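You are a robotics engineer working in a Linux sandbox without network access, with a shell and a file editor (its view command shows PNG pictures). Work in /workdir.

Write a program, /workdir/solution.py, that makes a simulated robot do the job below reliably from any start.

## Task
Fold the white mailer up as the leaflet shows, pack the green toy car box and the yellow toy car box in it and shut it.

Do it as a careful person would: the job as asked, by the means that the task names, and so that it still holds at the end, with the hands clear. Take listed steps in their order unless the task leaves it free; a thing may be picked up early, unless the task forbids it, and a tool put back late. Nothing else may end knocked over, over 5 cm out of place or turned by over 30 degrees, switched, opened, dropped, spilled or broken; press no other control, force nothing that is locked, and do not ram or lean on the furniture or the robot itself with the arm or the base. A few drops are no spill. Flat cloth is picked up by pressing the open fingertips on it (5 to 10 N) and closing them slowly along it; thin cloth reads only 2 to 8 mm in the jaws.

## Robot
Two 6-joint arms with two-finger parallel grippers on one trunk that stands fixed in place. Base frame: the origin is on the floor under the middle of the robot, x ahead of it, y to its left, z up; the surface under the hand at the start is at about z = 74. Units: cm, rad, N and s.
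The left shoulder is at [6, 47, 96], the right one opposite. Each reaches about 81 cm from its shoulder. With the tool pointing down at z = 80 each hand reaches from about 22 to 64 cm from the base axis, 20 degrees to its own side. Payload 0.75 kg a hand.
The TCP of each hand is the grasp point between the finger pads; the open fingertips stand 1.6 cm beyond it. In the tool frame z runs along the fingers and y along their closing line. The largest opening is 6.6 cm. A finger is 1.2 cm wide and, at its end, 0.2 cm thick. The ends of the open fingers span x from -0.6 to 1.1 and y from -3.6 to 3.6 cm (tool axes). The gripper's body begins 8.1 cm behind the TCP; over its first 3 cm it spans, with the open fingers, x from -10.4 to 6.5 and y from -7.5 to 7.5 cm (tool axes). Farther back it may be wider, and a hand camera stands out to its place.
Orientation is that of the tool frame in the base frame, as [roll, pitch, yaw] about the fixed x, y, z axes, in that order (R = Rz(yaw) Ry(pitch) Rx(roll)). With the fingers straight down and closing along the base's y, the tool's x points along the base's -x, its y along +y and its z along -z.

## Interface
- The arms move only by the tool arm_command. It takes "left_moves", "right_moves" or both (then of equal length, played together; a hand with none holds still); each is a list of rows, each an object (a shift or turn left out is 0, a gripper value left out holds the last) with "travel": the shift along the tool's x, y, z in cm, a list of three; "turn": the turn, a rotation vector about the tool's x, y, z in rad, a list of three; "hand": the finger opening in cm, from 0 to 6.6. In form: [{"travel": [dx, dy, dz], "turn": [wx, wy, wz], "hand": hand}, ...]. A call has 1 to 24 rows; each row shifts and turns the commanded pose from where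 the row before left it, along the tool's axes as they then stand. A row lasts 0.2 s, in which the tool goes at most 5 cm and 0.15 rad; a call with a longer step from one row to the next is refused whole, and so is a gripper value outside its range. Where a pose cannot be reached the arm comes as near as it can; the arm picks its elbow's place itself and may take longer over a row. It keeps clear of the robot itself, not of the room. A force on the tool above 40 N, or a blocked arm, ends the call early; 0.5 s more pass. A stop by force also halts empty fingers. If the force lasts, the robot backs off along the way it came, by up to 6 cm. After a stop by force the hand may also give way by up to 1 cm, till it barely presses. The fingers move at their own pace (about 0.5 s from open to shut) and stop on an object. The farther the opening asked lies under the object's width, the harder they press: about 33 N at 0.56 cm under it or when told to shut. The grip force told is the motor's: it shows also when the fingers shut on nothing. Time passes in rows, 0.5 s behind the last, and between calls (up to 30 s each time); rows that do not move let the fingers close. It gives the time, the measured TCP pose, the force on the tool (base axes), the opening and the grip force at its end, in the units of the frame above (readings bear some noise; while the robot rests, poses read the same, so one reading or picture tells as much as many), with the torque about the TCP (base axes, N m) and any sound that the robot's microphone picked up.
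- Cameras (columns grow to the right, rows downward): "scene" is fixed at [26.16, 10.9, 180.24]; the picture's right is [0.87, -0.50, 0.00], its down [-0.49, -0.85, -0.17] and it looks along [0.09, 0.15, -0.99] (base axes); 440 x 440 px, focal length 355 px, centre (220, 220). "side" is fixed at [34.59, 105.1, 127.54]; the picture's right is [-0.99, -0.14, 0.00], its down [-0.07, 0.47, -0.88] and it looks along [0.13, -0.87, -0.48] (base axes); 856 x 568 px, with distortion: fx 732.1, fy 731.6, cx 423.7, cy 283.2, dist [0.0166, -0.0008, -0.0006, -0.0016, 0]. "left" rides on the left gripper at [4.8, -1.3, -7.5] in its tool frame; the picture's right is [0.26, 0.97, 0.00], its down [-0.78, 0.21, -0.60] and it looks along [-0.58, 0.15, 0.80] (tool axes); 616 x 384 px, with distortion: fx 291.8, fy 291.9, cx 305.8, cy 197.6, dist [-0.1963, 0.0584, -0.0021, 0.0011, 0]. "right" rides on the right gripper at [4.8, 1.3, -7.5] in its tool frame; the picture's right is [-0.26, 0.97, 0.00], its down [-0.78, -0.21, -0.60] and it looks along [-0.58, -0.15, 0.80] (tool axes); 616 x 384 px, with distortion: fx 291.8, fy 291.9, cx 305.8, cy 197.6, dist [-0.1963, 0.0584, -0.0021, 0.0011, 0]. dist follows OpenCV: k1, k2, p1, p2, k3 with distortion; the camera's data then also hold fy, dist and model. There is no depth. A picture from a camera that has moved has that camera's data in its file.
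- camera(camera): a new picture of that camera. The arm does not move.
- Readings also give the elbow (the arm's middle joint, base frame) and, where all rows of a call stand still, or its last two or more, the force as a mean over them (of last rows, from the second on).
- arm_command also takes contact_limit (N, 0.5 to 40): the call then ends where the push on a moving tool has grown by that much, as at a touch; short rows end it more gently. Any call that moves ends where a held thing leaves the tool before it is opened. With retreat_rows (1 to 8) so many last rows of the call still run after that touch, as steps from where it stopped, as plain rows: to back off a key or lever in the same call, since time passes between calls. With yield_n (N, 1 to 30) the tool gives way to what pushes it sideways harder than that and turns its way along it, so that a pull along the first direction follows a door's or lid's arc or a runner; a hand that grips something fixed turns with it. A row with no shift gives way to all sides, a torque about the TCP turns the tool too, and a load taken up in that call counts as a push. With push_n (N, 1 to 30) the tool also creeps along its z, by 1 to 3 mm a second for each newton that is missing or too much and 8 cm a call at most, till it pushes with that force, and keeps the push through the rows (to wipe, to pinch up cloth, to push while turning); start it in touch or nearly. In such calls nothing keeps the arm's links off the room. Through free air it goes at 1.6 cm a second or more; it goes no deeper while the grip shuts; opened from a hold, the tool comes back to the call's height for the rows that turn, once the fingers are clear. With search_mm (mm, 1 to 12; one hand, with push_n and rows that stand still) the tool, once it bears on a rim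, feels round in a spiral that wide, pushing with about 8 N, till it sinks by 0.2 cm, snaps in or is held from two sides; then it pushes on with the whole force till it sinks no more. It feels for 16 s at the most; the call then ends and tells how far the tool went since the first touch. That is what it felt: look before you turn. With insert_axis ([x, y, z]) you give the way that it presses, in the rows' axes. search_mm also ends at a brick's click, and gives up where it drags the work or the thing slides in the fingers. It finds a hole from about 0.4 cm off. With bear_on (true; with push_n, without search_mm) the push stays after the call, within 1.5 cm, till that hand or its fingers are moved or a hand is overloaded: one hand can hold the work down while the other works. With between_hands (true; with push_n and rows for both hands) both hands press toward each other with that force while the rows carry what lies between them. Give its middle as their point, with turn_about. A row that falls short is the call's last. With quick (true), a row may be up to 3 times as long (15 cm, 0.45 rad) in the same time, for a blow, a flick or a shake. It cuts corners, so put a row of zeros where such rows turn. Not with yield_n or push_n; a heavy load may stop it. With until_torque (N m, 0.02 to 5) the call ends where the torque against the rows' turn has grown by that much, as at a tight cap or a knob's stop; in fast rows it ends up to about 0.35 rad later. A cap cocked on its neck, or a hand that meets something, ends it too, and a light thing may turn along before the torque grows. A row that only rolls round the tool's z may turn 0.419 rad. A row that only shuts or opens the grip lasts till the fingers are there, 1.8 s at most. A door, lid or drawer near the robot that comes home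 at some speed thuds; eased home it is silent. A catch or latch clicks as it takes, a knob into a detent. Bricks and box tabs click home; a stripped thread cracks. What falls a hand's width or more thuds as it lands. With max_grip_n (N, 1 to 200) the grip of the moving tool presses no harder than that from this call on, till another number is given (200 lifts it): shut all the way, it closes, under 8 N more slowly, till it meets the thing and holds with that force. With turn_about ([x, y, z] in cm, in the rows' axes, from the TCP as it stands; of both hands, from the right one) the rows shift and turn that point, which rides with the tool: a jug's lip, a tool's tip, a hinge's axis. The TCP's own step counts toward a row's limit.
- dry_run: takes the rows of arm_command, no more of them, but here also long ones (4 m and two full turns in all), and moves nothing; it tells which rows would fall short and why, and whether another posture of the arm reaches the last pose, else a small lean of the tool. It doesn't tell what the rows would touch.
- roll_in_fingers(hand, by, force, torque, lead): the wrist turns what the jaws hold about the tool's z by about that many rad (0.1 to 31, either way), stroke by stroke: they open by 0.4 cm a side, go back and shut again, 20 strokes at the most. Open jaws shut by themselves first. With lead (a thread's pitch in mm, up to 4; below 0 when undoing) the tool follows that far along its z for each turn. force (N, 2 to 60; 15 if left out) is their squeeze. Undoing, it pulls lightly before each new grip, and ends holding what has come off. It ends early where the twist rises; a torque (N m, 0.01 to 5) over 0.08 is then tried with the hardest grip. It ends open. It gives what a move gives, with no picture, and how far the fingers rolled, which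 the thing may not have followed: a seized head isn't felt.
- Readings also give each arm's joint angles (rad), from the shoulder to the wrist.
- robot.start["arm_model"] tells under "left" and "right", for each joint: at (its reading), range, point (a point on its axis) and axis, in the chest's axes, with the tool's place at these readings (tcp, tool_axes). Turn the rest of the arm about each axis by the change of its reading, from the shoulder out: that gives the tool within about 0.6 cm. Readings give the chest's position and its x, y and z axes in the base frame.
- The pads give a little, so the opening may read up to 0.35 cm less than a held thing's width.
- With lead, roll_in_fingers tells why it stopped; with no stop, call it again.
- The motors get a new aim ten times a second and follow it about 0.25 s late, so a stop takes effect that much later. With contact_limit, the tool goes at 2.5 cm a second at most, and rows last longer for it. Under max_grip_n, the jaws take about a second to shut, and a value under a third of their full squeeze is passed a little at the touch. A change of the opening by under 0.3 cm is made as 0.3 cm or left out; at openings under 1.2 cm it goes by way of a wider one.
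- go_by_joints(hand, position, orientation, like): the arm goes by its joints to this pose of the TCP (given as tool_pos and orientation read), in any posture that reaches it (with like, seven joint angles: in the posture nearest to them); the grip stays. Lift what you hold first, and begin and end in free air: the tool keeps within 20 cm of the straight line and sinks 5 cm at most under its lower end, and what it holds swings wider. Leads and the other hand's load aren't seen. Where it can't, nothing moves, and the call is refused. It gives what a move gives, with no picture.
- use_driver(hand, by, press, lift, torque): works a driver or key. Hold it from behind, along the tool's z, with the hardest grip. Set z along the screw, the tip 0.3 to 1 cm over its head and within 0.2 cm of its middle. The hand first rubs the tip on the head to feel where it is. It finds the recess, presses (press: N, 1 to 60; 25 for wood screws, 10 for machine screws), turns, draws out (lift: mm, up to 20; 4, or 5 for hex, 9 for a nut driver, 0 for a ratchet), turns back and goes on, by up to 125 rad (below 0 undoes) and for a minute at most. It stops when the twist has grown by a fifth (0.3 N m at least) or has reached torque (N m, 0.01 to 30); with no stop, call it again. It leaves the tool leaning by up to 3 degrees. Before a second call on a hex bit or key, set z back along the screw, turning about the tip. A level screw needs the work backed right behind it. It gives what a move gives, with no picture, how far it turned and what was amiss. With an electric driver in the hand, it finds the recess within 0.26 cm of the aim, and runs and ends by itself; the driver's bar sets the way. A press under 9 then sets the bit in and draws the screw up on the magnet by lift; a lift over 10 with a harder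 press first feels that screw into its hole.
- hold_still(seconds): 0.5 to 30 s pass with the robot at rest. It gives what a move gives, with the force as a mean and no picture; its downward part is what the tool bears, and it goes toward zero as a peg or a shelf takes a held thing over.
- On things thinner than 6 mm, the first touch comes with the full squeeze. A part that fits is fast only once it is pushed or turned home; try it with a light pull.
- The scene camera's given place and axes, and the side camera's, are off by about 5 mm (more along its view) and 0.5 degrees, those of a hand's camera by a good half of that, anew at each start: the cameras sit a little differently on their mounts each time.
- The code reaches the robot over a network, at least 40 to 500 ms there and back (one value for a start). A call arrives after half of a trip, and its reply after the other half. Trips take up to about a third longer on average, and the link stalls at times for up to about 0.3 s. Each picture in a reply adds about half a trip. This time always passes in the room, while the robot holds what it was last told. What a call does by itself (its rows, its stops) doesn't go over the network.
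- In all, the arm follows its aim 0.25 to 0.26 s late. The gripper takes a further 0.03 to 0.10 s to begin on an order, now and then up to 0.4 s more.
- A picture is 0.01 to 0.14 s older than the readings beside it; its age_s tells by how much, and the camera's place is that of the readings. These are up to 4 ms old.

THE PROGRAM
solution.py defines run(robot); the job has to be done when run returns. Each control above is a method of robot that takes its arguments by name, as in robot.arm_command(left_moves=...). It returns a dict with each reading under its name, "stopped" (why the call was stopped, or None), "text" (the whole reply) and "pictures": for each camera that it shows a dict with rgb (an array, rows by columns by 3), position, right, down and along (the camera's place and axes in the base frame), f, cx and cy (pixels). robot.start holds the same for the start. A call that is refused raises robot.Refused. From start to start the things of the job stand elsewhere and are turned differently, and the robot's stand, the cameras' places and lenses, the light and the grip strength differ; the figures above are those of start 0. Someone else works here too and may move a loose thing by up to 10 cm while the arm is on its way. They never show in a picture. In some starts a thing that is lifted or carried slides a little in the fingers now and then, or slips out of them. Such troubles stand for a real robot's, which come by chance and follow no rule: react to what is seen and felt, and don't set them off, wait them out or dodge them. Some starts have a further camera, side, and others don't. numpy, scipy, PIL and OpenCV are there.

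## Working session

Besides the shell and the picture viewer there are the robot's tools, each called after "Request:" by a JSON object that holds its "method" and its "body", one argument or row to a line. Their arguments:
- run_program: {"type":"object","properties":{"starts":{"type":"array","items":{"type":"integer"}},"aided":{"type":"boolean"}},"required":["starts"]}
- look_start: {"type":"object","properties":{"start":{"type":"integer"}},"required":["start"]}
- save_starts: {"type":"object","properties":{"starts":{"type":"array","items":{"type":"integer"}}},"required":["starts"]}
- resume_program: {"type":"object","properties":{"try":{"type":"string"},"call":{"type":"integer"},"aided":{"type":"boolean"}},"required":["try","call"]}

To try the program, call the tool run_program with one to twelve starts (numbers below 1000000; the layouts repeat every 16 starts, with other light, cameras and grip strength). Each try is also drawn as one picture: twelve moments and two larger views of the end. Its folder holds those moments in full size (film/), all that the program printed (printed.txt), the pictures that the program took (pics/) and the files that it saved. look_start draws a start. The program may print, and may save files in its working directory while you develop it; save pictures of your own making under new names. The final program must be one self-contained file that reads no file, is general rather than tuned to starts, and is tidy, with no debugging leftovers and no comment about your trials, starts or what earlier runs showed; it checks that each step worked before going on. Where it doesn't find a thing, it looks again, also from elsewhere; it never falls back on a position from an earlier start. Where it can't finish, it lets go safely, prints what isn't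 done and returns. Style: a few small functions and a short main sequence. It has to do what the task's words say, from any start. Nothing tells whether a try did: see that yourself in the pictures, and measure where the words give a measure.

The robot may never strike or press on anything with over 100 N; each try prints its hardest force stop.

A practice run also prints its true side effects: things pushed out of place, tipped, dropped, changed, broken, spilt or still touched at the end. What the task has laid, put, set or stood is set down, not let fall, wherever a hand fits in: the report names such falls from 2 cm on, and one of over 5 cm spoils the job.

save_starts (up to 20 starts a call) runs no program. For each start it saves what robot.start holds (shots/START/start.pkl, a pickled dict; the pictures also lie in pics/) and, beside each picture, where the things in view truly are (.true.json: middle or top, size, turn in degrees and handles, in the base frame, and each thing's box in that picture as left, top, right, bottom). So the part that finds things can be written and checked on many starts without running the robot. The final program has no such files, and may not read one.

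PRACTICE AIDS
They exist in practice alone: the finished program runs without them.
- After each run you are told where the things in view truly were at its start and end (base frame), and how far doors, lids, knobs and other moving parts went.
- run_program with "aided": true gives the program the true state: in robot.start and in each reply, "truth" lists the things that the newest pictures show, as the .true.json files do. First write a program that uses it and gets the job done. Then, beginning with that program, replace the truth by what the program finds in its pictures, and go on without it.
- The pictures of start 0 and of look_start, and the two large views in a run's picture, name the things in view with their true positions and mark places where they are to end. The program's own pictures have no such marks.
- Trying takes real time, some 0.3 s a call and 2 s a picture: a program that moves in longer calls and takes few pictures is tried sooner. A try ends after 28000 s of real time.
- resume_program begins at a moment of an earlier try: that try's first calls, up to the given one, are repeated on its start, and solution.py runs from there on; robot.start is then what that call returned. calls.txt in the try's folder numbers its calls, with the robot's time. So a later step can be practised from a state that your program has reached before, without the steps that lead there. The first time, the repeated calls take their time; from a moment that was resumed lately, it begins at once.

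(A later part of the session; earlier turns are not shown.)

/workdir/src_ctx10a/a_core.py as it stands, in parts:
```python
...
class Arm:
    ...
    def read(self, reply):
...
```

```bash
cd /workdir; cat src/f_pack.py src/g_lid.py dev/dv.py dev/summ.py dev/reach.py
```

```text
# ---------------------------------------------------------------- the toy car boxes

CAR_GRIP, CAR_HOLD = 8.0, 0.6                           # squeeze, and the fingertips' height over its bottom
PACKING_LEAN = 18                                       # keeps the hand clear of the upright lid
LOOKOUTS = (16, [-X]), (31, [Y]), (14, [Y]), (24, [X]), (36, [-Y])


class Grasp(namedtuple("Grasp", "x y heading lean")):
    """Jaws across a toy car box: the hand's camera is toward `heading`, and the hand leans away from it."""

    def pose(self, height, grip=None):
        return Frame(self.x, self.y, self.heading).pose(height * Z, down(self.lean, 180), X, grip)

    def twist(self, arm):
        """The heading from 0 to 360 degrees, counted from where the wrist's range ends."""
        x, y = np.array(self[:2]) - (arm.mirror @ SHOULDER)[:2]
        return (self.heading - np.degrees(np.arctan2(y, x))) % 360

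    def twisted(self, arm, twist):
        return self._replace(heading=self.heading + twist - self.twist(arm))


def choose_grasp(arm, place):
    """A way to take a toy car box that the arm reaches: if it can be, the one in which it is packed; or None."""
    for lean in (PACKING_LEAN, -18, 34, -34):
        for grasp in sorted((Grasp(*place[:2], place[2] + a, lean) for a in (0, 180)), key=lambda g: -arm.side * g.twist(arm)):
            poses = [grasp.pose(height) for height in (CAR_HOLD, 3.5, 9)]
            joints = [arm.joints_for(pose, POSTURE) for pose in poses]
            if all(within_reach(q, 0.12) and q[2] > 0.5 and q[4] > 0.2 for q in joints) and all(map(clear_of_platform, poses)):
                return grasp
    return None


def draw_nearer(rig, arm, place):
    """Slide a toy car box toward the middle of the arm's reach, with shut fingers resting on it."""
    x, y = place[:2] - (arm.mirror @ SHOULDER)[:2]
    frame, lean = Frame(*place[:2], np.degrees(np.arctan2(y, x))), ramp(np.hypot(x, y), [40, 62], [0, 35])
    top, shift = frame.pose(CAR[2] * Z, down(lean, 180), -X), 8 * unit((arm.home - frame.origin) * [1, 1, 0])
    rig.travel({arm: top._replace(tip=top.tip + Z)}, clear=8)
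    way = [(0, -6 * Z), (shift, shift / 4 - 6 * Z), (shift, None), (shift + 7 * Z, None)]
    rig.move({arm: [top._replace(tip=top.tip + step, force=force) for step, force in way]}, speed=4)


def spot_car(rig, colour):
    """Look for a toy car box from above, then with the hands' cameras from several places."""
    for lookout in (None, *LOOKOUTS):
        if lookout:
            rig.travel({arm: Pose(arm.home + 10 * Z, arm.goal.R) for arm in rig.arms})
            stand_clear(rig, *lookout)
        for arm in (None, *rig.arms):
            place = find_car(rig.look(arm), colour)
            if place is not None:
                return place
    raise Failure(f"the {colour} toy car box was not found")


def nearer_arm(rig, place):
    return rig.left if place[1] > WORK[1] else rig.right


def holds_car(arm):
    return abs(arm.width - CAR[1] + 0.1) < 0.45 and arm.squeeze > 2


def pick_car(rig, arm, colour, place):
    """Take a toy car box, looking at it again just before the fingers go down; gives the grasp."""
    for clear in (9, 3.5, 3.5, 3.5, 3.5):
        grasp = choose_grasp(arm, place)
        if grasp is None:
            draw_nearer(rig, arm, place)
            break
        rig.travel({arm: grasp.pose(3.5, OPEN)}, clear)
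        place = find_car(rig.look(arm), colour)
        if place is None:
            break
        askew = (place[2] - grasp.heading + 90) % 180 - 90
        if np.linalg.norm(place[:2] - grasp[:2]) > 0.8 or abs(askew) > 5:
            continue
        grasp = Grasp(*place[:2], grasp.heading + askew, grasp.lean)
        rig.move({arm: [grasp.pose(2.5), grasp.pose(CAR_HOLD)]}, speed=5)
        rig.settle({arm: grasp.pose(CAR_HOLD)}, 0.2)
        rig.grip(arm, 0, CAR_GRIP)
        if holds_car(arm):
            return grasp
        let_go_of_car(rig, arm)
    raise Failure(f"the {colour} toy car box was not picked up")


def let_go_of_car(rig, arm, opening=OPEN):
    rig.grip(arm, opening)
    rig.move({arm: Pose(arm.goal.tip + 3 * Z, arm.goal.R)}, speed=6)


def carry(rig, arm, way, speed):
    rig.move({arm: way}, speed, go_on=lambda: holds_car(arm))
    if not holds_car(arm):
        raise Failure("the toy car box slipped out of the fingers")


def carry_low(rig, arm, start, end):
    """Carry a toy car box level and just off the table, making a wide turn in free room beside the mailer."""
    first, last = start.twist(arm), end.twist(arm)
    via = Grasp(38.5, WORK[1] - 29 * arm.side, 0, start.lean)
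    stages = [start, via.twisted(arm, first), via.twisted(arm, last), end] if abs(last - first) > 50 else [start, end]
    carry(rig, arm, start.pose(2.5), 5)
    carry(rig, arm, [Grasp(*row[:2], 0, start.lean).twisted(arm, row[2]).pose(2.5) for a, b in zip(stages, stages[1:])
                     for row in np.linspace([*a[:2], a.twist(arm)], [*b[:2], b.twist(arm)], 4)[1:]], 10)


def set_down(rig, arm, grasp, floor, opening=OPEN):
    rig.move({arm: grasp.pose(floor + CAR_HOLD + 1)}, speed=5)
    rig.move({arm: grasp.pose(floor + CAR_HOLD - 0.1)._replace(force=-Z)}, speed=2)
    let_go_of_car(rig, arm, opening)


def put_aside(rig, arm, grasp):
    """Lay the held toy car box where it is out of the way and easy to take again."""
    aside = Grasp(51, WORK[1] - 30 * arm.side, 180 * (grasp.lean < 0) - 10 * arm.side, grasp.lean)
    carry_low(rig, arm, grasp, aside)
    set_down(rig, arm, aside, 0)
    rig.move({arm: aside.pose(16)})


def packing_grasp(mailer, arm, u, v):
    return Grasp(*mailer.frame.seen_by(arm)([u, v, 0])[:2], mailer.place[2] + 90, PACKING_LEAN)


def look_inside(mailer, arm):
    """Note which toy car boxes show on the mailer's floor."""
    rig, at = mailer.rig, partial(packing_grasp, mailer, arm)
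    rig.move({arm: at(0, 0).pose(9, OPEN)}, speed=10)
    view = rig.look(arm)
    mailer.contents |= {colour for colour in COLOURS if paint_inside(view, colour, mailer.frame) > 3}
    rig.move({arm: at(17, -2).pose(12)}, speed=10)


def pack_car(mailer, colour):
    """Lay a toy car box in its own half of the mailer, allowing for where it sits in the fingers."""
    rig, place = mailer.rig, spot_car(mailer.rig, colour)
    arm = nearer_arm(rig, place)
    at, half = partial(packing_grasp, mailer, arm), arm.side * (-1 if colour == "green" else 1)
    over = [at(u, v).pose(8.5) for u, v in ((15, -1), (6, -0.3), (2.55 * half, 0.3))]
    grasp = pick_car(rig, arm, colour, place)
    if grasp.lean != PACKING_LEAN:
        return put_aside(rig, arm, grasp)
    carry_low(rig, arm, grasp, at(18, -2))
    mailer.confirm()
    carry(rig, arm, over, 10)
    rig.settle({arm: over[-1]})
    seen = find_car(rig.look(arm), colour, arm.now.tip[2] - TABLE - CAR_HOLD)
    ahead = np.inf if seen is None else (np.r_[seen[:2], 0] - arm.now.tip) @ mailer.frame.axes[:, 1]
    if abs(ahead) > 1.5:
        carry(rig, arm, over[1::-1] + [at(24, -2).pose(8.5)], 10)
        return set_down(rig, arm, at(24, -2), 0)
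    set_down(rig, arm, at(2.55 * half, 0.45 - ahead), CARD, 4.7)
    rig.move({arm: at(2.55 * half, 0).pose(9, 5)}, speed=10)
    look_inside(mailer, arm)


# ---------------------------------------------------------------- shutting

LID = Crease(np.array([0, 5.4, 6.24]), Z, -Y, 15.4)


def fold_wing(mailer, arm, other, angle=160):
    """Sweep a wing in while the other hand holds the lid."""
    rig, side = mailer.rig, mailer.frame.seen_by(arm)
    wing = Crease(np.array([7.7, 5.4, 11.8]), X, -Y, 9.5)
    at = lambda point, a, force=None: side.pose(point, down(70, ramp(a, [0, 150], [20, -22])), Z, force=force)
    path = [at(wing.point(a, 4.2, 0.35), a, wing.resistance(a, 4.2)) for a in steps(-25, angle, 15)]
    rig.travel({arm: at([19, 10, 13], 0)}, clear=12)
    take_lid(mailer, other)
    rig.move({arm: [at(wing.point(-30, 5), 0)] + path}, speed=6)
    rig.insist(arm, path[-1])
    rig.move({arm: path[-2:-8:-1] + [at([16, 0, 12], 80)]}, speed=8)


def tuck_crease(lid):
    return Crease(LID.point(lid, 10.4), LID.along(lid), LID.along(lid + 90), 14.5)


class Backstop(Holder):
    """A fingertip behind the back wall, so that the mailer cannot slide away."""

    def __init__(self, mailer, arm):
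        self.rig, self.frame, self.arm = mailer.rig, mailer.frame, arm
        self.pose = self.at(0, 6.0)._replace(force=np.zeros(3))
        self.rig.travel({arm: self.at(13, 10)}, clear=8, before_descent=mailer.confirm)
        self.rig.move({arm: [self.at(3, 8), self.at(0, 6.5)]}, speed=8)
        self.rig.settle({arm: self.pose})

    def at(self, u, v):
        return self.frame.seen_by(self.arm).pose([u, v, 4.6], down(55, 30), Z - 0.3 * Y)

    def leave(self):
        self.rig.move({self.arm: [self.at(2, 8.5), self.at(15, 11)]})


def crease_tuck(rig, arm, stop, angle=104):
    """Take the tuck flap by its side and bend it forward."""
    side = stop.frame.seen_by(arm)

    def at(t, u=5.6, grip=None, force=None):
        flap = tuck_crease(t / 8)
        return side.pose(flap.point(t, 3.0) + u * X, -np.sin(1.25) * X - np.cos(1.25) * flap.along(t), flap.along(t), grip, None, force)

    rig.travel({arm: at(0, 12, 4)}, clear=17)
    rig.move({arm: [at(0), at(0, grip=1.5)]}, speed=6)
    rig.grip(arm, 0)
    stop.against(arm, [at(t, force=t / 80 * Y - 2 * Z) for t in steps(0, angle)], speed=6)
    if not 0.08 < arm.width < 0.6:
        raise Failure("the tuck flap is not between the jaws")
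    stop.against(arm, [at(t) for t in steps(angle, 58)], speed=6)
    rig.grip(arm, 2.5)
    rig.move({arm: at(58, 13)})


def shut_lid(rig, arm, stop, lid, tuck):
    """One fingertip folds the tuck flap on while the other backs the lid; together they carry it behind the front wall."""
    side = stop.frame.seen_by(arm)

    def jaws(point, tilt, grip, force=None, finger=-Y):
        return side.pose(point + 0.5 * X, turn(X, tilt) @ down(ramp(point[2], [9, 13.5, 18], [5, 28, 45])), X, grip, finger, force)

    def pushing(lid, tuck, grip, tilt):
        flap = tuck_crease(lid)
        return jaws(flap.point(tuck, 4, 0.35), tilt, grip, flap.resistance(tuck, 4))

    def astride(lid, tuck, reach=3.6):
        a, b = tuck_crease(lid).point(tuck, reach, 0.2), LID.point(lid, 6.6, 0.2)
        tilt = np.degrees(np.arctan2(b[2] - a[2], b[1] - a[1]))
        force = 2.5 * LID.along(lid + tuck + 90) + ramp(lid, [35, 60], [2, 5]) * LID.along(lid + 90)
        return jaws(a, tilt, np.linalg.norm(a - b), force)

    later = lambda upright, half_shut: ramp(lid, [3, 55], [upright, half_shut])
    over, tilt = tuck_crease(lid).point(tuck, 4, later(1.5, 2.5)), later(0, 14)
    rig.travel({arm: jaws(over + 12 * X, tilt, OPEN)}, clear=17)
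    rig.move({arm: jaws(over, tilt, OPEN)})
    path = [pushing(lid + 1, tuck + 2, OPEN, tilt), pushing(later(14, 59), 68, OPEN, tilt),
            pushing(later(17, 54), 85, OPEN, tilt - 3), pushing(later(18, 46), 98, 5.8, tilt - 6)]
    path += [astride(a, ramp(a, [24, 45], [110, 120]), ramp(a, [22, 56], [3.9, 3.4])) for a in steps(later(14, 38), 58)]
    stop.against(arm, path, speed=8)
    stop.against(arm, [astride(64, 116, 3.1), astride(71, 108, 2.7)], speed=3)
    press = lambda lid, tilt, force: jaws(LID.point(lid, 6.6, 0.2), tilt, 5.2, force * LID.along(lid + 90), Y)
    stop.against(arm, [press(74, 20, 5)._replace(grip=4.8), press(77, 8, 5), press(83, -5, 5), press(90, -14, 5)], speed=3)
    rig.move({arm: press(90, -14, 12)})
    rig.move({arm: [press(90, -14, 2), press(60, -10, 0)]}, speed=4)
    rig.move({arm: [jaws(np.array([u, -6.5, 18.5]), 0, OPEN) for u in (0, 15)]}, speed=10)
    stop.leave()
"""dev helpers on top of src/*.py"""
import sys,os,re,pickle,glob,json,traceback,builtins
for _f in sorted(glob.glob('/workdir/src/[a-y]_*.py')): exec(compile(open(_f).read(),_f,'exec'))
QUIET=[0]; MOCK=[0]; SIDE_PARTS="outer wall", "wall top", "inner wall"
def print(*a,**k):
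    if MOCK[0]: return
    if QUIET[0]:
        with open('dev.txt','a') as o: builtins.print(*a,**k,file=o)
    else: builtins.print(*a,**k)
np.set_printoptions(precision=2,suppress=True,linewidth=200)
def site(frames=None): return '>'.join(f'{f.name}:{f.lineno}' for f in frames or traceback.extract_stack() if re.search(r'src/[d-g]_',f.filename))
def tfolds(T):
    if isinstance(T,list): T={t['name'].replace('white mailer ',''):t for t in T}
    K={k.replace('lid wing','wing').replace('tuck flap','tuck'):t['now'] for k,t in T.items() if 'now' in t}
    if 'white mailer' in T and 'yaw' in T['white mailer']:
        v=turn(Z,T['white mailer']['yaw'])[:,1]
        def ang(k,out):
            a=np.array(T[k]['axis']); a=a*(1 if abs(a[2])>.3 and a[2]>0 or abs(a[2])<=.3 and a@v*out*(1 if T[k]['pivot'][2]<76 and (np.array(T[k]['pivot'])-T['white mailer']['centre'])@v*out>5.4 else -1)>0 else -1)
            return float(np.degrees(np.arctan2(a[2],a@v*out)))
        for h in('left','right'):
            for e,out in(('front',-1),('back',1)):
                if f'{h} {e} ear' in T and f'{e} wall' not in K: K[f'{e} wall']=ang(f'{h} {e} ear',out)
        for h in('left','right'):
            if f'{h} lid wing' in T and 'lid' not in K and 'back wall' in K: K['lid']=(ang(f'{h} lid wing',1)-K['back wall']+90)%360-90
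    return K
class Counter:
    def __init__(s,robot): s.r=robot; s.n=0; s.K={}; s.T={}; s.start=robot.start; s.Refused=robot.Refused; s.m=None
    def __getattr__(s,k):
        f=getattr(s.r,k)
        def g(**kw):
            r=f(**kw); s.n+=1
            if MOCK[0]: return r
            if 'truth' in r and r.get('pictures'):
                s.truth=r['truth']; s.K.update(tfolds(s.truth)); s.T.update({t['name'].replace('white mailer ',''):t for t in s.truth})
            with open('log.pkl','ab') as o: pickle.dump(dict(n=s.n,kind=k,kw=kw,r={a:b for a,b in r.items() if a!='pictures'},site=site(),place=s.m.place,K=dict(s.K),arms={a.name:(a.offset,a.aimed,a.push) for a in s.m.rig.arms}),o)
            extra=[l[:150] for l in r.get('text','').split('\n') if l and not re.match(r'(t:|left_|right_|chest|stops so|left joints|right joints)',l)] if k!='camera' else []
            if extra: print(s.n,'>>',site(),extra)
            return r
        return g
def readlog(run):
    L=[]
    with open(sorted(glob.glob(f'/workdir/runs/{run}*'))[0]+'/log.pkl','rb') as f:
        while True:
            try: L.append(pickle.load(f))
            except EOFError: return L
AB={n:''.join(w[0] for w in n.split())+('g' if 'wing' in n else '') for n in PANELS}
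_measure=Mailer.measure
def measure(s,views,expected,scans):
    before=s.place.copy(),dict(s.folds); _measure(s,views,expected,scans); c=s.rig.robot
    if MOCK[0]: return
    tp=np.array([*c.T['white mailer']['centre'][:2],c.T['white mailer']['yaw']]) if c.T else s.place
    with open('views.pkl','ab') as o: pickle.dump((c.n,[(v.raw,v.R,v.eye,v.hidden) for v in views],expected,scans,before,tp,dict(c.K)),o)
    K=c.K or s.folds; told=s.__dict__.setdefault('told',{}); err=lambda k:s.angle(k)-K[k]; e=(s.place-tp+[0,0,180])%[999,999,360]; e=np.r_[(s.place-tp)[:2],e[2]-180]
    print(c.n,'SEEN',tp.round(1),e.round(1) if np.abs(e/[.5,.5,1.5]).max()>1 else '',' '.join(f"{AB[k]}{a:.0f}"+(f"{err(k):+.0f}" if abs(err(k))>4.5 else '') for k,a in K.items() if abs(a-told.get(k,0))>3 or (any(k in x[0] for x in scans) and abs(err(k))>4.5)))
    told.update(K)
Mailer.measure=measure
_view=View.__init__
def view(s,picture,*a): _view(s,picture,*a); s.raw=picture
View.__init__=view
_flick=flick
def flick(rig,arm,holder,at,crease,width,*a):
    r=_flick(rig,arm,holder,at,crease,width,*a); c=rig.robot
    if c.T:
        c.camera(camera=arm.name); k={6.01:'front wall',4.91:'right back ear',8.81:arm.name+' inner wall'}[width]
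        print(c.n,'FLICK',AB[k],round(c.K.get(k,-99)),round(c.K.get(arm.name+' wall top',0)),(r.at-crease.at).round(2))
    return r
_back=back_off
def back_off(rig):
    print(rig.robot.n,'BACKOFF',site(traceback.extract_tb(sys.exc_info()[2]))); _back(rig)
SHORT='survey1 parkg parky fetch survey2 front back rears lears walls rraise rside lraise lside green yellow lwing rwing shut'.split()
def setup(robot,resume=None):
    c=Counter(robot); QUIET[0]=1; st=None
    if resume:
        st=pickle.load(open(glob.glob(f'/workdir/runs/{resume[0]}*')[0]+f'/state/{resume[1]}.pkl','rb'))
        c.n=st['n']; c.start=st['start']; c.K=st.get('K',{})
    b=Rig(c); m=c.m=Mailer(b); robot.rig=b; robot.m=m
    if st:
        for a in b.arms: a.__dict__.update(st[a.name])
        m.place,m.folds,b.scene_pose,m.contents=st['mailer']
    return b,m
def mark(b,m,name):
    if MOCK[0]: return
    r=b.robot.hold_still(seconds=0.5); [a.read(r) for a in b.arms]; os.makedirs('state',exist_ok=True)
    pickle.dump(dict(n=b.robot.n,start=dict(b.robot.start),K=b.robot.K,mailer=(m.place,m.folds,b.scene_pose,m.contents),left=b.left.__dict__,right=b.right.__dict__),open(f'state/{name}.pkl','wb'))
    print('MARK',name,b.robot.n)
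def drive(robot,resume=None,until=None):
    go_on(*setup(robot,resume),resume and resume[1],until)
def go_on(b,m,after,until=None):
    S=dict(zip(SHORT,plan_job(m)))
    for k in SHORT[SHORT.index(after)+1 if after else 0:]:
        try: carry_out(b,S[k])
        except Failure as e:
            print('FAILED',k,e); builtins.print('FAILED',k,e); back_off(b); return
        mark(b,m,k)
        if k==until: break
def rejoin(robot,resume):
    """state from a mark, arms as they are now"""
    b,m=setup(robot,resume)
    for a in b.arms: a.read(robot.start); a.resync()
    return b,m
def show(b,m,arm,tag,*names):
    c=b.robot; c.camera(camera=arm.name); F=m.frame.seen_by(arm); R=F.axes.T@arm.now.R[:,2]
    print(c.n,tag,F.local(arm.now.tip),f'lean {np.degrees(np.arctan2(-R[0],-R[2])):.0f} w{arm.width:.2f} g{arm.squeeze:.0f} F',(arm.force@F.axes).round(),[round(c.K.get(k,-99),1) for k in names or [f'{arm.name} {p}' for p in SIDE_PARTS]],'clicks',b.clicks)

def _spy(name):
    f=globals()[name]
    def g(rig,arm,*a):
        r=f(rig,arm,*a); c=rig.robot
        if c.T and not MOCK[0]: show(rig,c.m,arm,name,*[f'{arm.name} {p}' for p in SIDE_PARTS],'front wall','back wall')
        return r
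    globals()[name]=g
for _n in('raise_side','roll_side','close_side','press_side'): _spy(_n)
"""compact summary of runs: summ.py NNN[_startK] [from-mark]"""
import sys,glob,re
for d in sorted(glob.glob(f'/workdir/runs/{sys.argv[1]}'+('' if '_' in sys.argv[1] else '*'))):
    o=[]; on=len(sys.argv)<3
    for l in open(d+'/dev.txt'):
        l=l.strip()
        if l.startswith('MARK') and not on: on=l.split()[1]==sys.argv[2]
        if not on: continue
        if l.startswith('MARK'): o.append('<%s %s>'%tuple(l.split()[1:]))
        elif 'FLICK' in l: o.append('flick %s%s/%s'%tuple(l.split()[2:5]))
        elif 'SEEN' in l:
            t=re.sub(r'\s+',' ',l.split('SEEN')[1]).strip().replace('[ ','[').replace('. ',' ').replace(' ]',']')
            o.append(re.sub(r' [lr](be|fe)(89|90)\S*| [lr]ow90\S*','',t))
        elif re.match(r'\d+ \w+_side ',l): o.append(l.split()[1][:-5]+str([round(x) for x in eval(re.findall(r'\[[^\]]*\]',l)[-1])]).replace(' ',''))
        elif 'left the tool' in l: o.append('s')
        elif '>>' in l:
            n,_,s,t=l.split(' ',3); t=t.replace('the force on the tool passed its limit at','force').replace('out of reach, approached as far as the arm can','OOR')
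            o.append('k%d'%t.count('click') if t.startswith("['heard: click") else f"\n  !{n} {s.split('>')[-2 if 'against' in s else -1]} {t[2:52]}\n ")
        elif 'BACKOFF' in l: o.append('B'+l.split()[0]+' '+l.split('>')[-1].split()[-1]+'\n ')
        else: o.append('\n  '+l.split(': ')[-1][:90])
    print(d.split('/')[-1],re.sub(r'\n +\n','\n',' '.join(o)))
"""Monte-Carlo of joint margins per call site: reach.py seeds"""
import sys; sys.path.insert(0,'/workdir/dev')
import mock
from mock import *
R={}
def cmd(s,left_moves=None,right_moves=None,**kw):
    s.n+=1; w=None
    for h,m in(('left',left_moves),('right',right_moves)):
        for row in m or []:
            q=row.get('_q',s.q[h]); d=np.abs(q-s.q[h]).max(); s.q[h]=q; s.w[h]=row.get('hand',s.w[h]); mg=np.minimum(q-JOINT_LOW,JOINT_HIGH-q); mg[2]=min(mg[2],q[2]-.4)
            for k,v in(('q%d'%mg.argmin(),mg.min()-.12),('jump',.35-d)):
                if v<0:
                    w=w or '>'.join(f'{f.name}:{f.lineno}' for f in traceback.extract_stack() if re.search(r'src/[d-g]_',f.filename))
                    R.setdefault((w,h[0],k),{}).setdefault(s.key,[]).append(v)
    return s.reply()
Mock.arm_command=cmd
for seed in eval(sys.argv[1]):
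    Mock.key=seed; simulate(seed%16,seed)
for k,v in R.items(): print(*k,len(v),round(min(min(x) for x in v.values()),2))
```

```bash
cd /workdir; python - <<'E'
import re
p='src/f_pack.py'; s=open(p).read()
s=s.replace("LOOKOUTS = (16, [-X]), (31, [Y]), (14, [Y]), (24, [X]), (36, [-Y])","LOOKOUTS = (36, [-Y]), (16, [-X]), (24, [X]), (31, [Y])")
open(p,'w').write(s)
E
cat dev/mock.py; time python dev/reach.py 'range(1,17)'; nproc
```

```text
"""Offline check of a solution.py: reach, joint limits, table, platform and hand-hand clearance."""
import sys,os,pickle,itertools; sys.path.insert(0,'/workdir/dev')
from dv import *
from builtins import print
import dv
def box(x,y,z): return np.array(list(itertools.product(x,y,z)),float)
def parts(h,w):
    g=w/2; P=[]
    for s in(1,-1):
        P.append(np.vstack([box((-.55,.6),(s*g,s*(g+.2)),(1.6,)),box((-2.9,2.9),(s*(g+.4),s*(g+2.7)),(-4.7,)),box((-2,2),(s*(g+.6),s*(g+2.7)),(-7.7,))]))
    P.append(np.vstack([box((-1.8,1.8),(-7.5,7.5),(-7.7,-10.4)),box((-3.2,3.2),(-1.5,1.5),(-10.4,))]))
    s=-1 if h=='left' else 1
    P.append(np.vstack([box((4.2,6.5),(s*.2,s*2.5),(-7.2,-9.6)),box((2,),(0,),(-9,))]))
    P.append(np.vstack([box((-10.4,-6),(-2.3,2.3),(-9.5,-14)),box((-2,),(-1,1),(-13,))]))
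    P.append(box((-2.6,2.6),(-2.8,2.8),(-10.4,-22.5)))
    return P
def dist(A,B):
    v=A.mean(0)-B.mean(0)
    if v@v>900: return 9.
    for i in range(60):
        s=A[np.argmin(A@v)]-B[np.argmax(B@v)]; d=v-s
        if d@d<1e-9 or v@v<1e-4 or v@d<1e-3*(v@v): break
        v=v-d*min(1,v@d/(d@d))
    return np.linalg.norm(v)
def plat(P):
    return min(dist(P,box((-5,16.9),(y-10,y+10),(70,83))) for y in [P[:,1].mean()])
NAMES=['f','f','rail','cam','d405','body','arm']
def cards(F,folds):
    C={}
    for n,(R,t) in place_panels(folds).items():
        if folds.get(n,0) is None or n=='base' or n in folds.get('skip',()): continue
        P=np.array([[u,v,w] for u,v in PANELS[n].outline for w in(0,CARD)])@R.T+t
        if P[:,2].max()>0.5: C[''.join(w[0] for w in n.split())+('g' if 'wing' in n else '')]=F(P)
    return C
import traceback
def where(): return site()[-60:]
class Refused(Exception): pass
CARDS=[int(os.environ.get('CARDS',0))]
class Mock:
    Refused=Refused
    def __init__(s,start,state=None):
        s.start=start; s.arm={h:Arm(h,start) for h in('left','right')}; s.n=0
        if state:
            for h,a in s.arm.items(): a.__dict__.update(state[h])
            s.n=state['n']
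        s.c={h:a.command.copy() for h,a in s.arm.items()}; s.q={h:a.q.copy() for h,a in s.arm.items()}; s.w={h:a.width for h,a in s.arm.items()}; s.rig=None; s.rows=0
    def world(s,h):
        a=s.arm[h]; q=s.q[h]+(getattr(s.rig,h).offset if s.rig else 0)
        p,R=a.forward(q); P=[x@R.T+p for x in parts(h,s.w[h])]
        pl=chain(q)[2]@a.mirror; e,w=pl[2],pl[3]; d=(e-w)/30; cube=box((-2.2,2.2),(-2.2,2.2),(-2.2,2.2))
        P.append(np.vstack([cube+w+d*2,cube*1.2+w+d*10,cube*.8+e]))
        return P
    def thick(s,h):
        w=site()
        return .9 if 'close_side' in w else .18 if 'take_' in w or 'crease_tuck' in w else 0
    def reply(s,stopped=None):
        r=dict(stopped=stopped,text='',pictures={})
        for h,a in s.arm.items():
            p,R=a.forward(s.q[h])
            r.update({h+'_gripper_force':9,h+'_tool_pos':list(p),h+'_orientation':list(Rotation.from_matrix(R).as_euler('xyz')),h+'_width':max(s.w[h],s.thick(h)),h+'_contact_force':[0,0,0],h+'_moment':[0,0,0],h+'_joint angles':np.insert(s.q[h],2,0)})
        return r
    def arm_command(s,left_moves=None,right_moves=None,**kw):
        M={h:m for h,m in(('left',left_moves),('right',right_moves)) if m}; worst={}; hits={}; s.n+=1
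        def note(k,v):
            if k not in worst or v<worst[k]: worst[k]=v
        for i in range(len(next(iter(M.values())))):
            s.rows+=1
            for h,m in M.items():
                a=s.arm[h]; p,R=a.forward(s.c[h]); row=dict(travel=[0,0,0],turn=[0,0,0])|m[i]
                note(h[0]+' step',min(5-np.linalg.norm(row['travel']),(.15-np.linalg.norm(row['turn']))*10))
                q=a.inverse(p+R@row['travel'],R@spin(row['turn']),s.c[h]); s.w[h]=row.get('hand',s.w[h])
                m_=np.minimum(q-JOINT_LOW,JOINT_HIGH-q); note(h[0]+' joint%d'%m_.argmin(),m_.min()*10-0.3); note(h[0]+' sing',abs(q[4])*10-1.5); note(h[0]+' jump',0.5-np.abs(q-s.c[h]).max())
                s.c[h]=q; sag=a.lead(q,0*q,np.zeros(3)); f=a.lead(q,1+0*q,np.zeros(3))-sag
                s.q[h]=row.get('_q',s.q[h])
            W={h:s.world(h) for h in s.c}
            for h in M:
                note(h[0]+' table',min(x[:,2].min() for x in W[h][2:])-74.3-0.7)
                note(h[0]+' plat',min(plat(x) for x in W[h])-1.5)
            if CARDS[0] and s.rig and s.m.angle('back wall')>40:
                C=cards(s.m.frame,s.m.folds)
                for h in M:
                    for nm,x in zip(NAMES,W[h]):
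                        for cn,c in C.items():
                            if nm!='f' or CARDS[0]>1:
                                d=dist(x,c)
                                if d<0.9: hits.setdefault(f'{h[0]}.{nm}-{cn}',[]).append((i,d))
            note('hands',min(dist(a,b) for a in W['left'] for b in W['right'])-2.0)
        bad={k:round(float(v),1) for k,v in worst.items() if v<0}
        if bad: print(s.tag,s.n,where(),'** MOCK',bad)
        if hits: print(s.tag,s.n,where(),'** MOCK card',' '.join(f"{k}[{v[0][0]}-{v[-1][0]}]{min(d for _,d in v):.1f}" for k,v in hits.items()),'of',i+1)
        return s.reply()
    def hold_still(s,**kw): s.n+=1; return s.reply()
    def camera(s,camera): s.n+=1; return dict(stopped=None,truth=[],pictures={camera:s.start['pictures'].get(camera)})
def simulate(start,seed=0):
    M=Mock(pickle.load(open(f'/workdir/shots/{start}/start.pkl','rb'))); M.tag=f'[{start}]'
    rs=np.random.RandomState(seed*100+start); T={}
    for f in glob.glob(f'/workdir/shots/{start}/pics/*.true.json'): T.update({t['name']:t for t in json.load(open(f))['things'] if 'centre' in t})
    W={k:np.array([*T[n]['centre'][:2],T[n]['yaw']],float) for k,n in dict(m='white mailer',green='green toy car box',yellow='yellow toy car box').items()}
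    if seed:
        for k in('green','yellow'): W[k]+=rs.uniform(-1,1,3)*[6,6,8]; W[k][0]=np.clip(W[k][0],24,58)
    def locate(s,*a): dv.stand_clear(s.rig); s.place=W['m']
    dv.Mailer.locate=locate; dv.Mailer.confirm=lambda s:None; dv.sight_blank=lambda *a:True; dv.Rig.look=lambda s,arm=None:namedtuple('V','R eye')(0,0)
    def adjust(rig,S):
        for a in rig.arms: a.offset=np.radians(np.clip(rs.randn(6)*[1.5,1,1.5,2.5,2.5,2.5],-5,5))*bool(seed)
    dv.adjust=adjust
    def measure(s,views,expected,scans):
        W['m']=s.place=s.place+rs.uniform(-1,1,3)*[.4,.5,2]*bool(seed)+[(.4 if len(scans)>1 and 'lid' not in scans[0][0] else 0)*bool(seed),0,0]
        s.folds={**s.folds,**expected}
        if 'front wall' in expected: s.folds['front wall']=84
        if any('ear' in k for k in expected): s.folds.update({'front wall':rs.uniform(62,80),'back wall':rs.uniform(58,75)})
        elif len(scans)==2 and not expected and 'front wall' in scans[1][0] and 'right front ear' in s.folds and 'left front ear' in s.folds: s.folds.update({'front wall':84})
        if any('outer' in k and v>80 for k,v in expected.items()): s.folds.update({'front wall':88,'back wall':88})
    dv.Mailer.measure=measure
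    def drag(m,goal): O['drag_blank'](m,goal); W['m']=m.place=goal+rs.uniform(-1,1,3)*[.6,1.4,2.4]*bool(seed)
    dv.drag_blank=drag
    dv.find_car=lambda v,c,floor=0:(M.__dict__.update(colour=c),W[c] if floor<1 else np.r_[min(M.rig.arms,key=lambda a:abs(a.now.tip[1]-5)).now.tip[:2],0])[1]; dv.holds_car=lambda a:True
    def set_down(rig,arm,frame,*a): O['set_down'](rig,arm,frame,*a); W[M.colour]=np.array(frame[:3])
    dv.set_down=set_down; dv.paint_inside=lambda v,c,F:9*(np.linalg.norm(W[c][:2]-F.place[:2])<6)
    def nearer(rig,arm,place): O['draw_nearer'](rig,arm,place); W[M.colour][:2]+=8*unit(arm.home[:2]-place[:2])
    dv.draw_nearer=nearer
    def back(rig):
        e=sys.exc_info()
        if 'not picked' in str(e[1]): print(M.tag,'drawn'); return
        print(M.tag,M.n,'FAIL',e[1],site(traceback.extract_tb(e[2]))[-70:]); raise KeyboardInterrupt
    dv.back_off=back
    try: dv.drive(M)
    except KeyboardInterrupt: pass
    return M
O=dict(draw_nearer=dv.draw_nearer,drag_blank=dv.drag_blank,set_down=dv.set_down)
os.makedirs('/tmp/mock',exist_ok=True); os.chdir('/tmp/mock')
r0=dv.Arm.row; dv.Arm.row=lambda a,q,*k:dict(r0(a,q,*k),_q=q); dv.MOCK[0]=1
if __name__=='__main__':
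    for k in eval(sys.argv[1]) if len(sys.argv)>1 else [14]: M=simulate(k,int(sys.argv[2]) if len(sys.argv)>2 else 0)
    print('mock done',M.n,'calls',M.rows,'rows')
[3] drawn
fold_ear:186>against:40 r jump 6 -0.03
roll_side:269>against:40 r jump 5 -0.03
shut_lid:92>leave:39 l q1 4 -0.03
stand_clear:86 r q2 1 -0.02
fold_back_wall:159>against:40 r q5 5 -0.05
fold_back_wall:160 r q5 5 -0.05
fold_back_wall:161>against:40 r q5 5 -0.04
roll_side:265 r jump 2 -0.01
close_side:276 r jump 2 -0.01
2
real	1m6.933s
user	1m6.471s
sys	0m0.345s
```

```bash
cd /workdir; ls runs | tail -20; du -sh runs; df -h . | tail -1
```

```text
049_start14
050_start14
051_start14
052_start14
053_start14
054_start14
055_start1
055_start2
055_start4
055_start5
055_start6
055_start8
056_start1
056_start10
056_start11
056_start12
056_start5
056_start6
056_start8
056_start9
3.6G	runs
/dev/vda        252G  5.1G   77G   7% /
```

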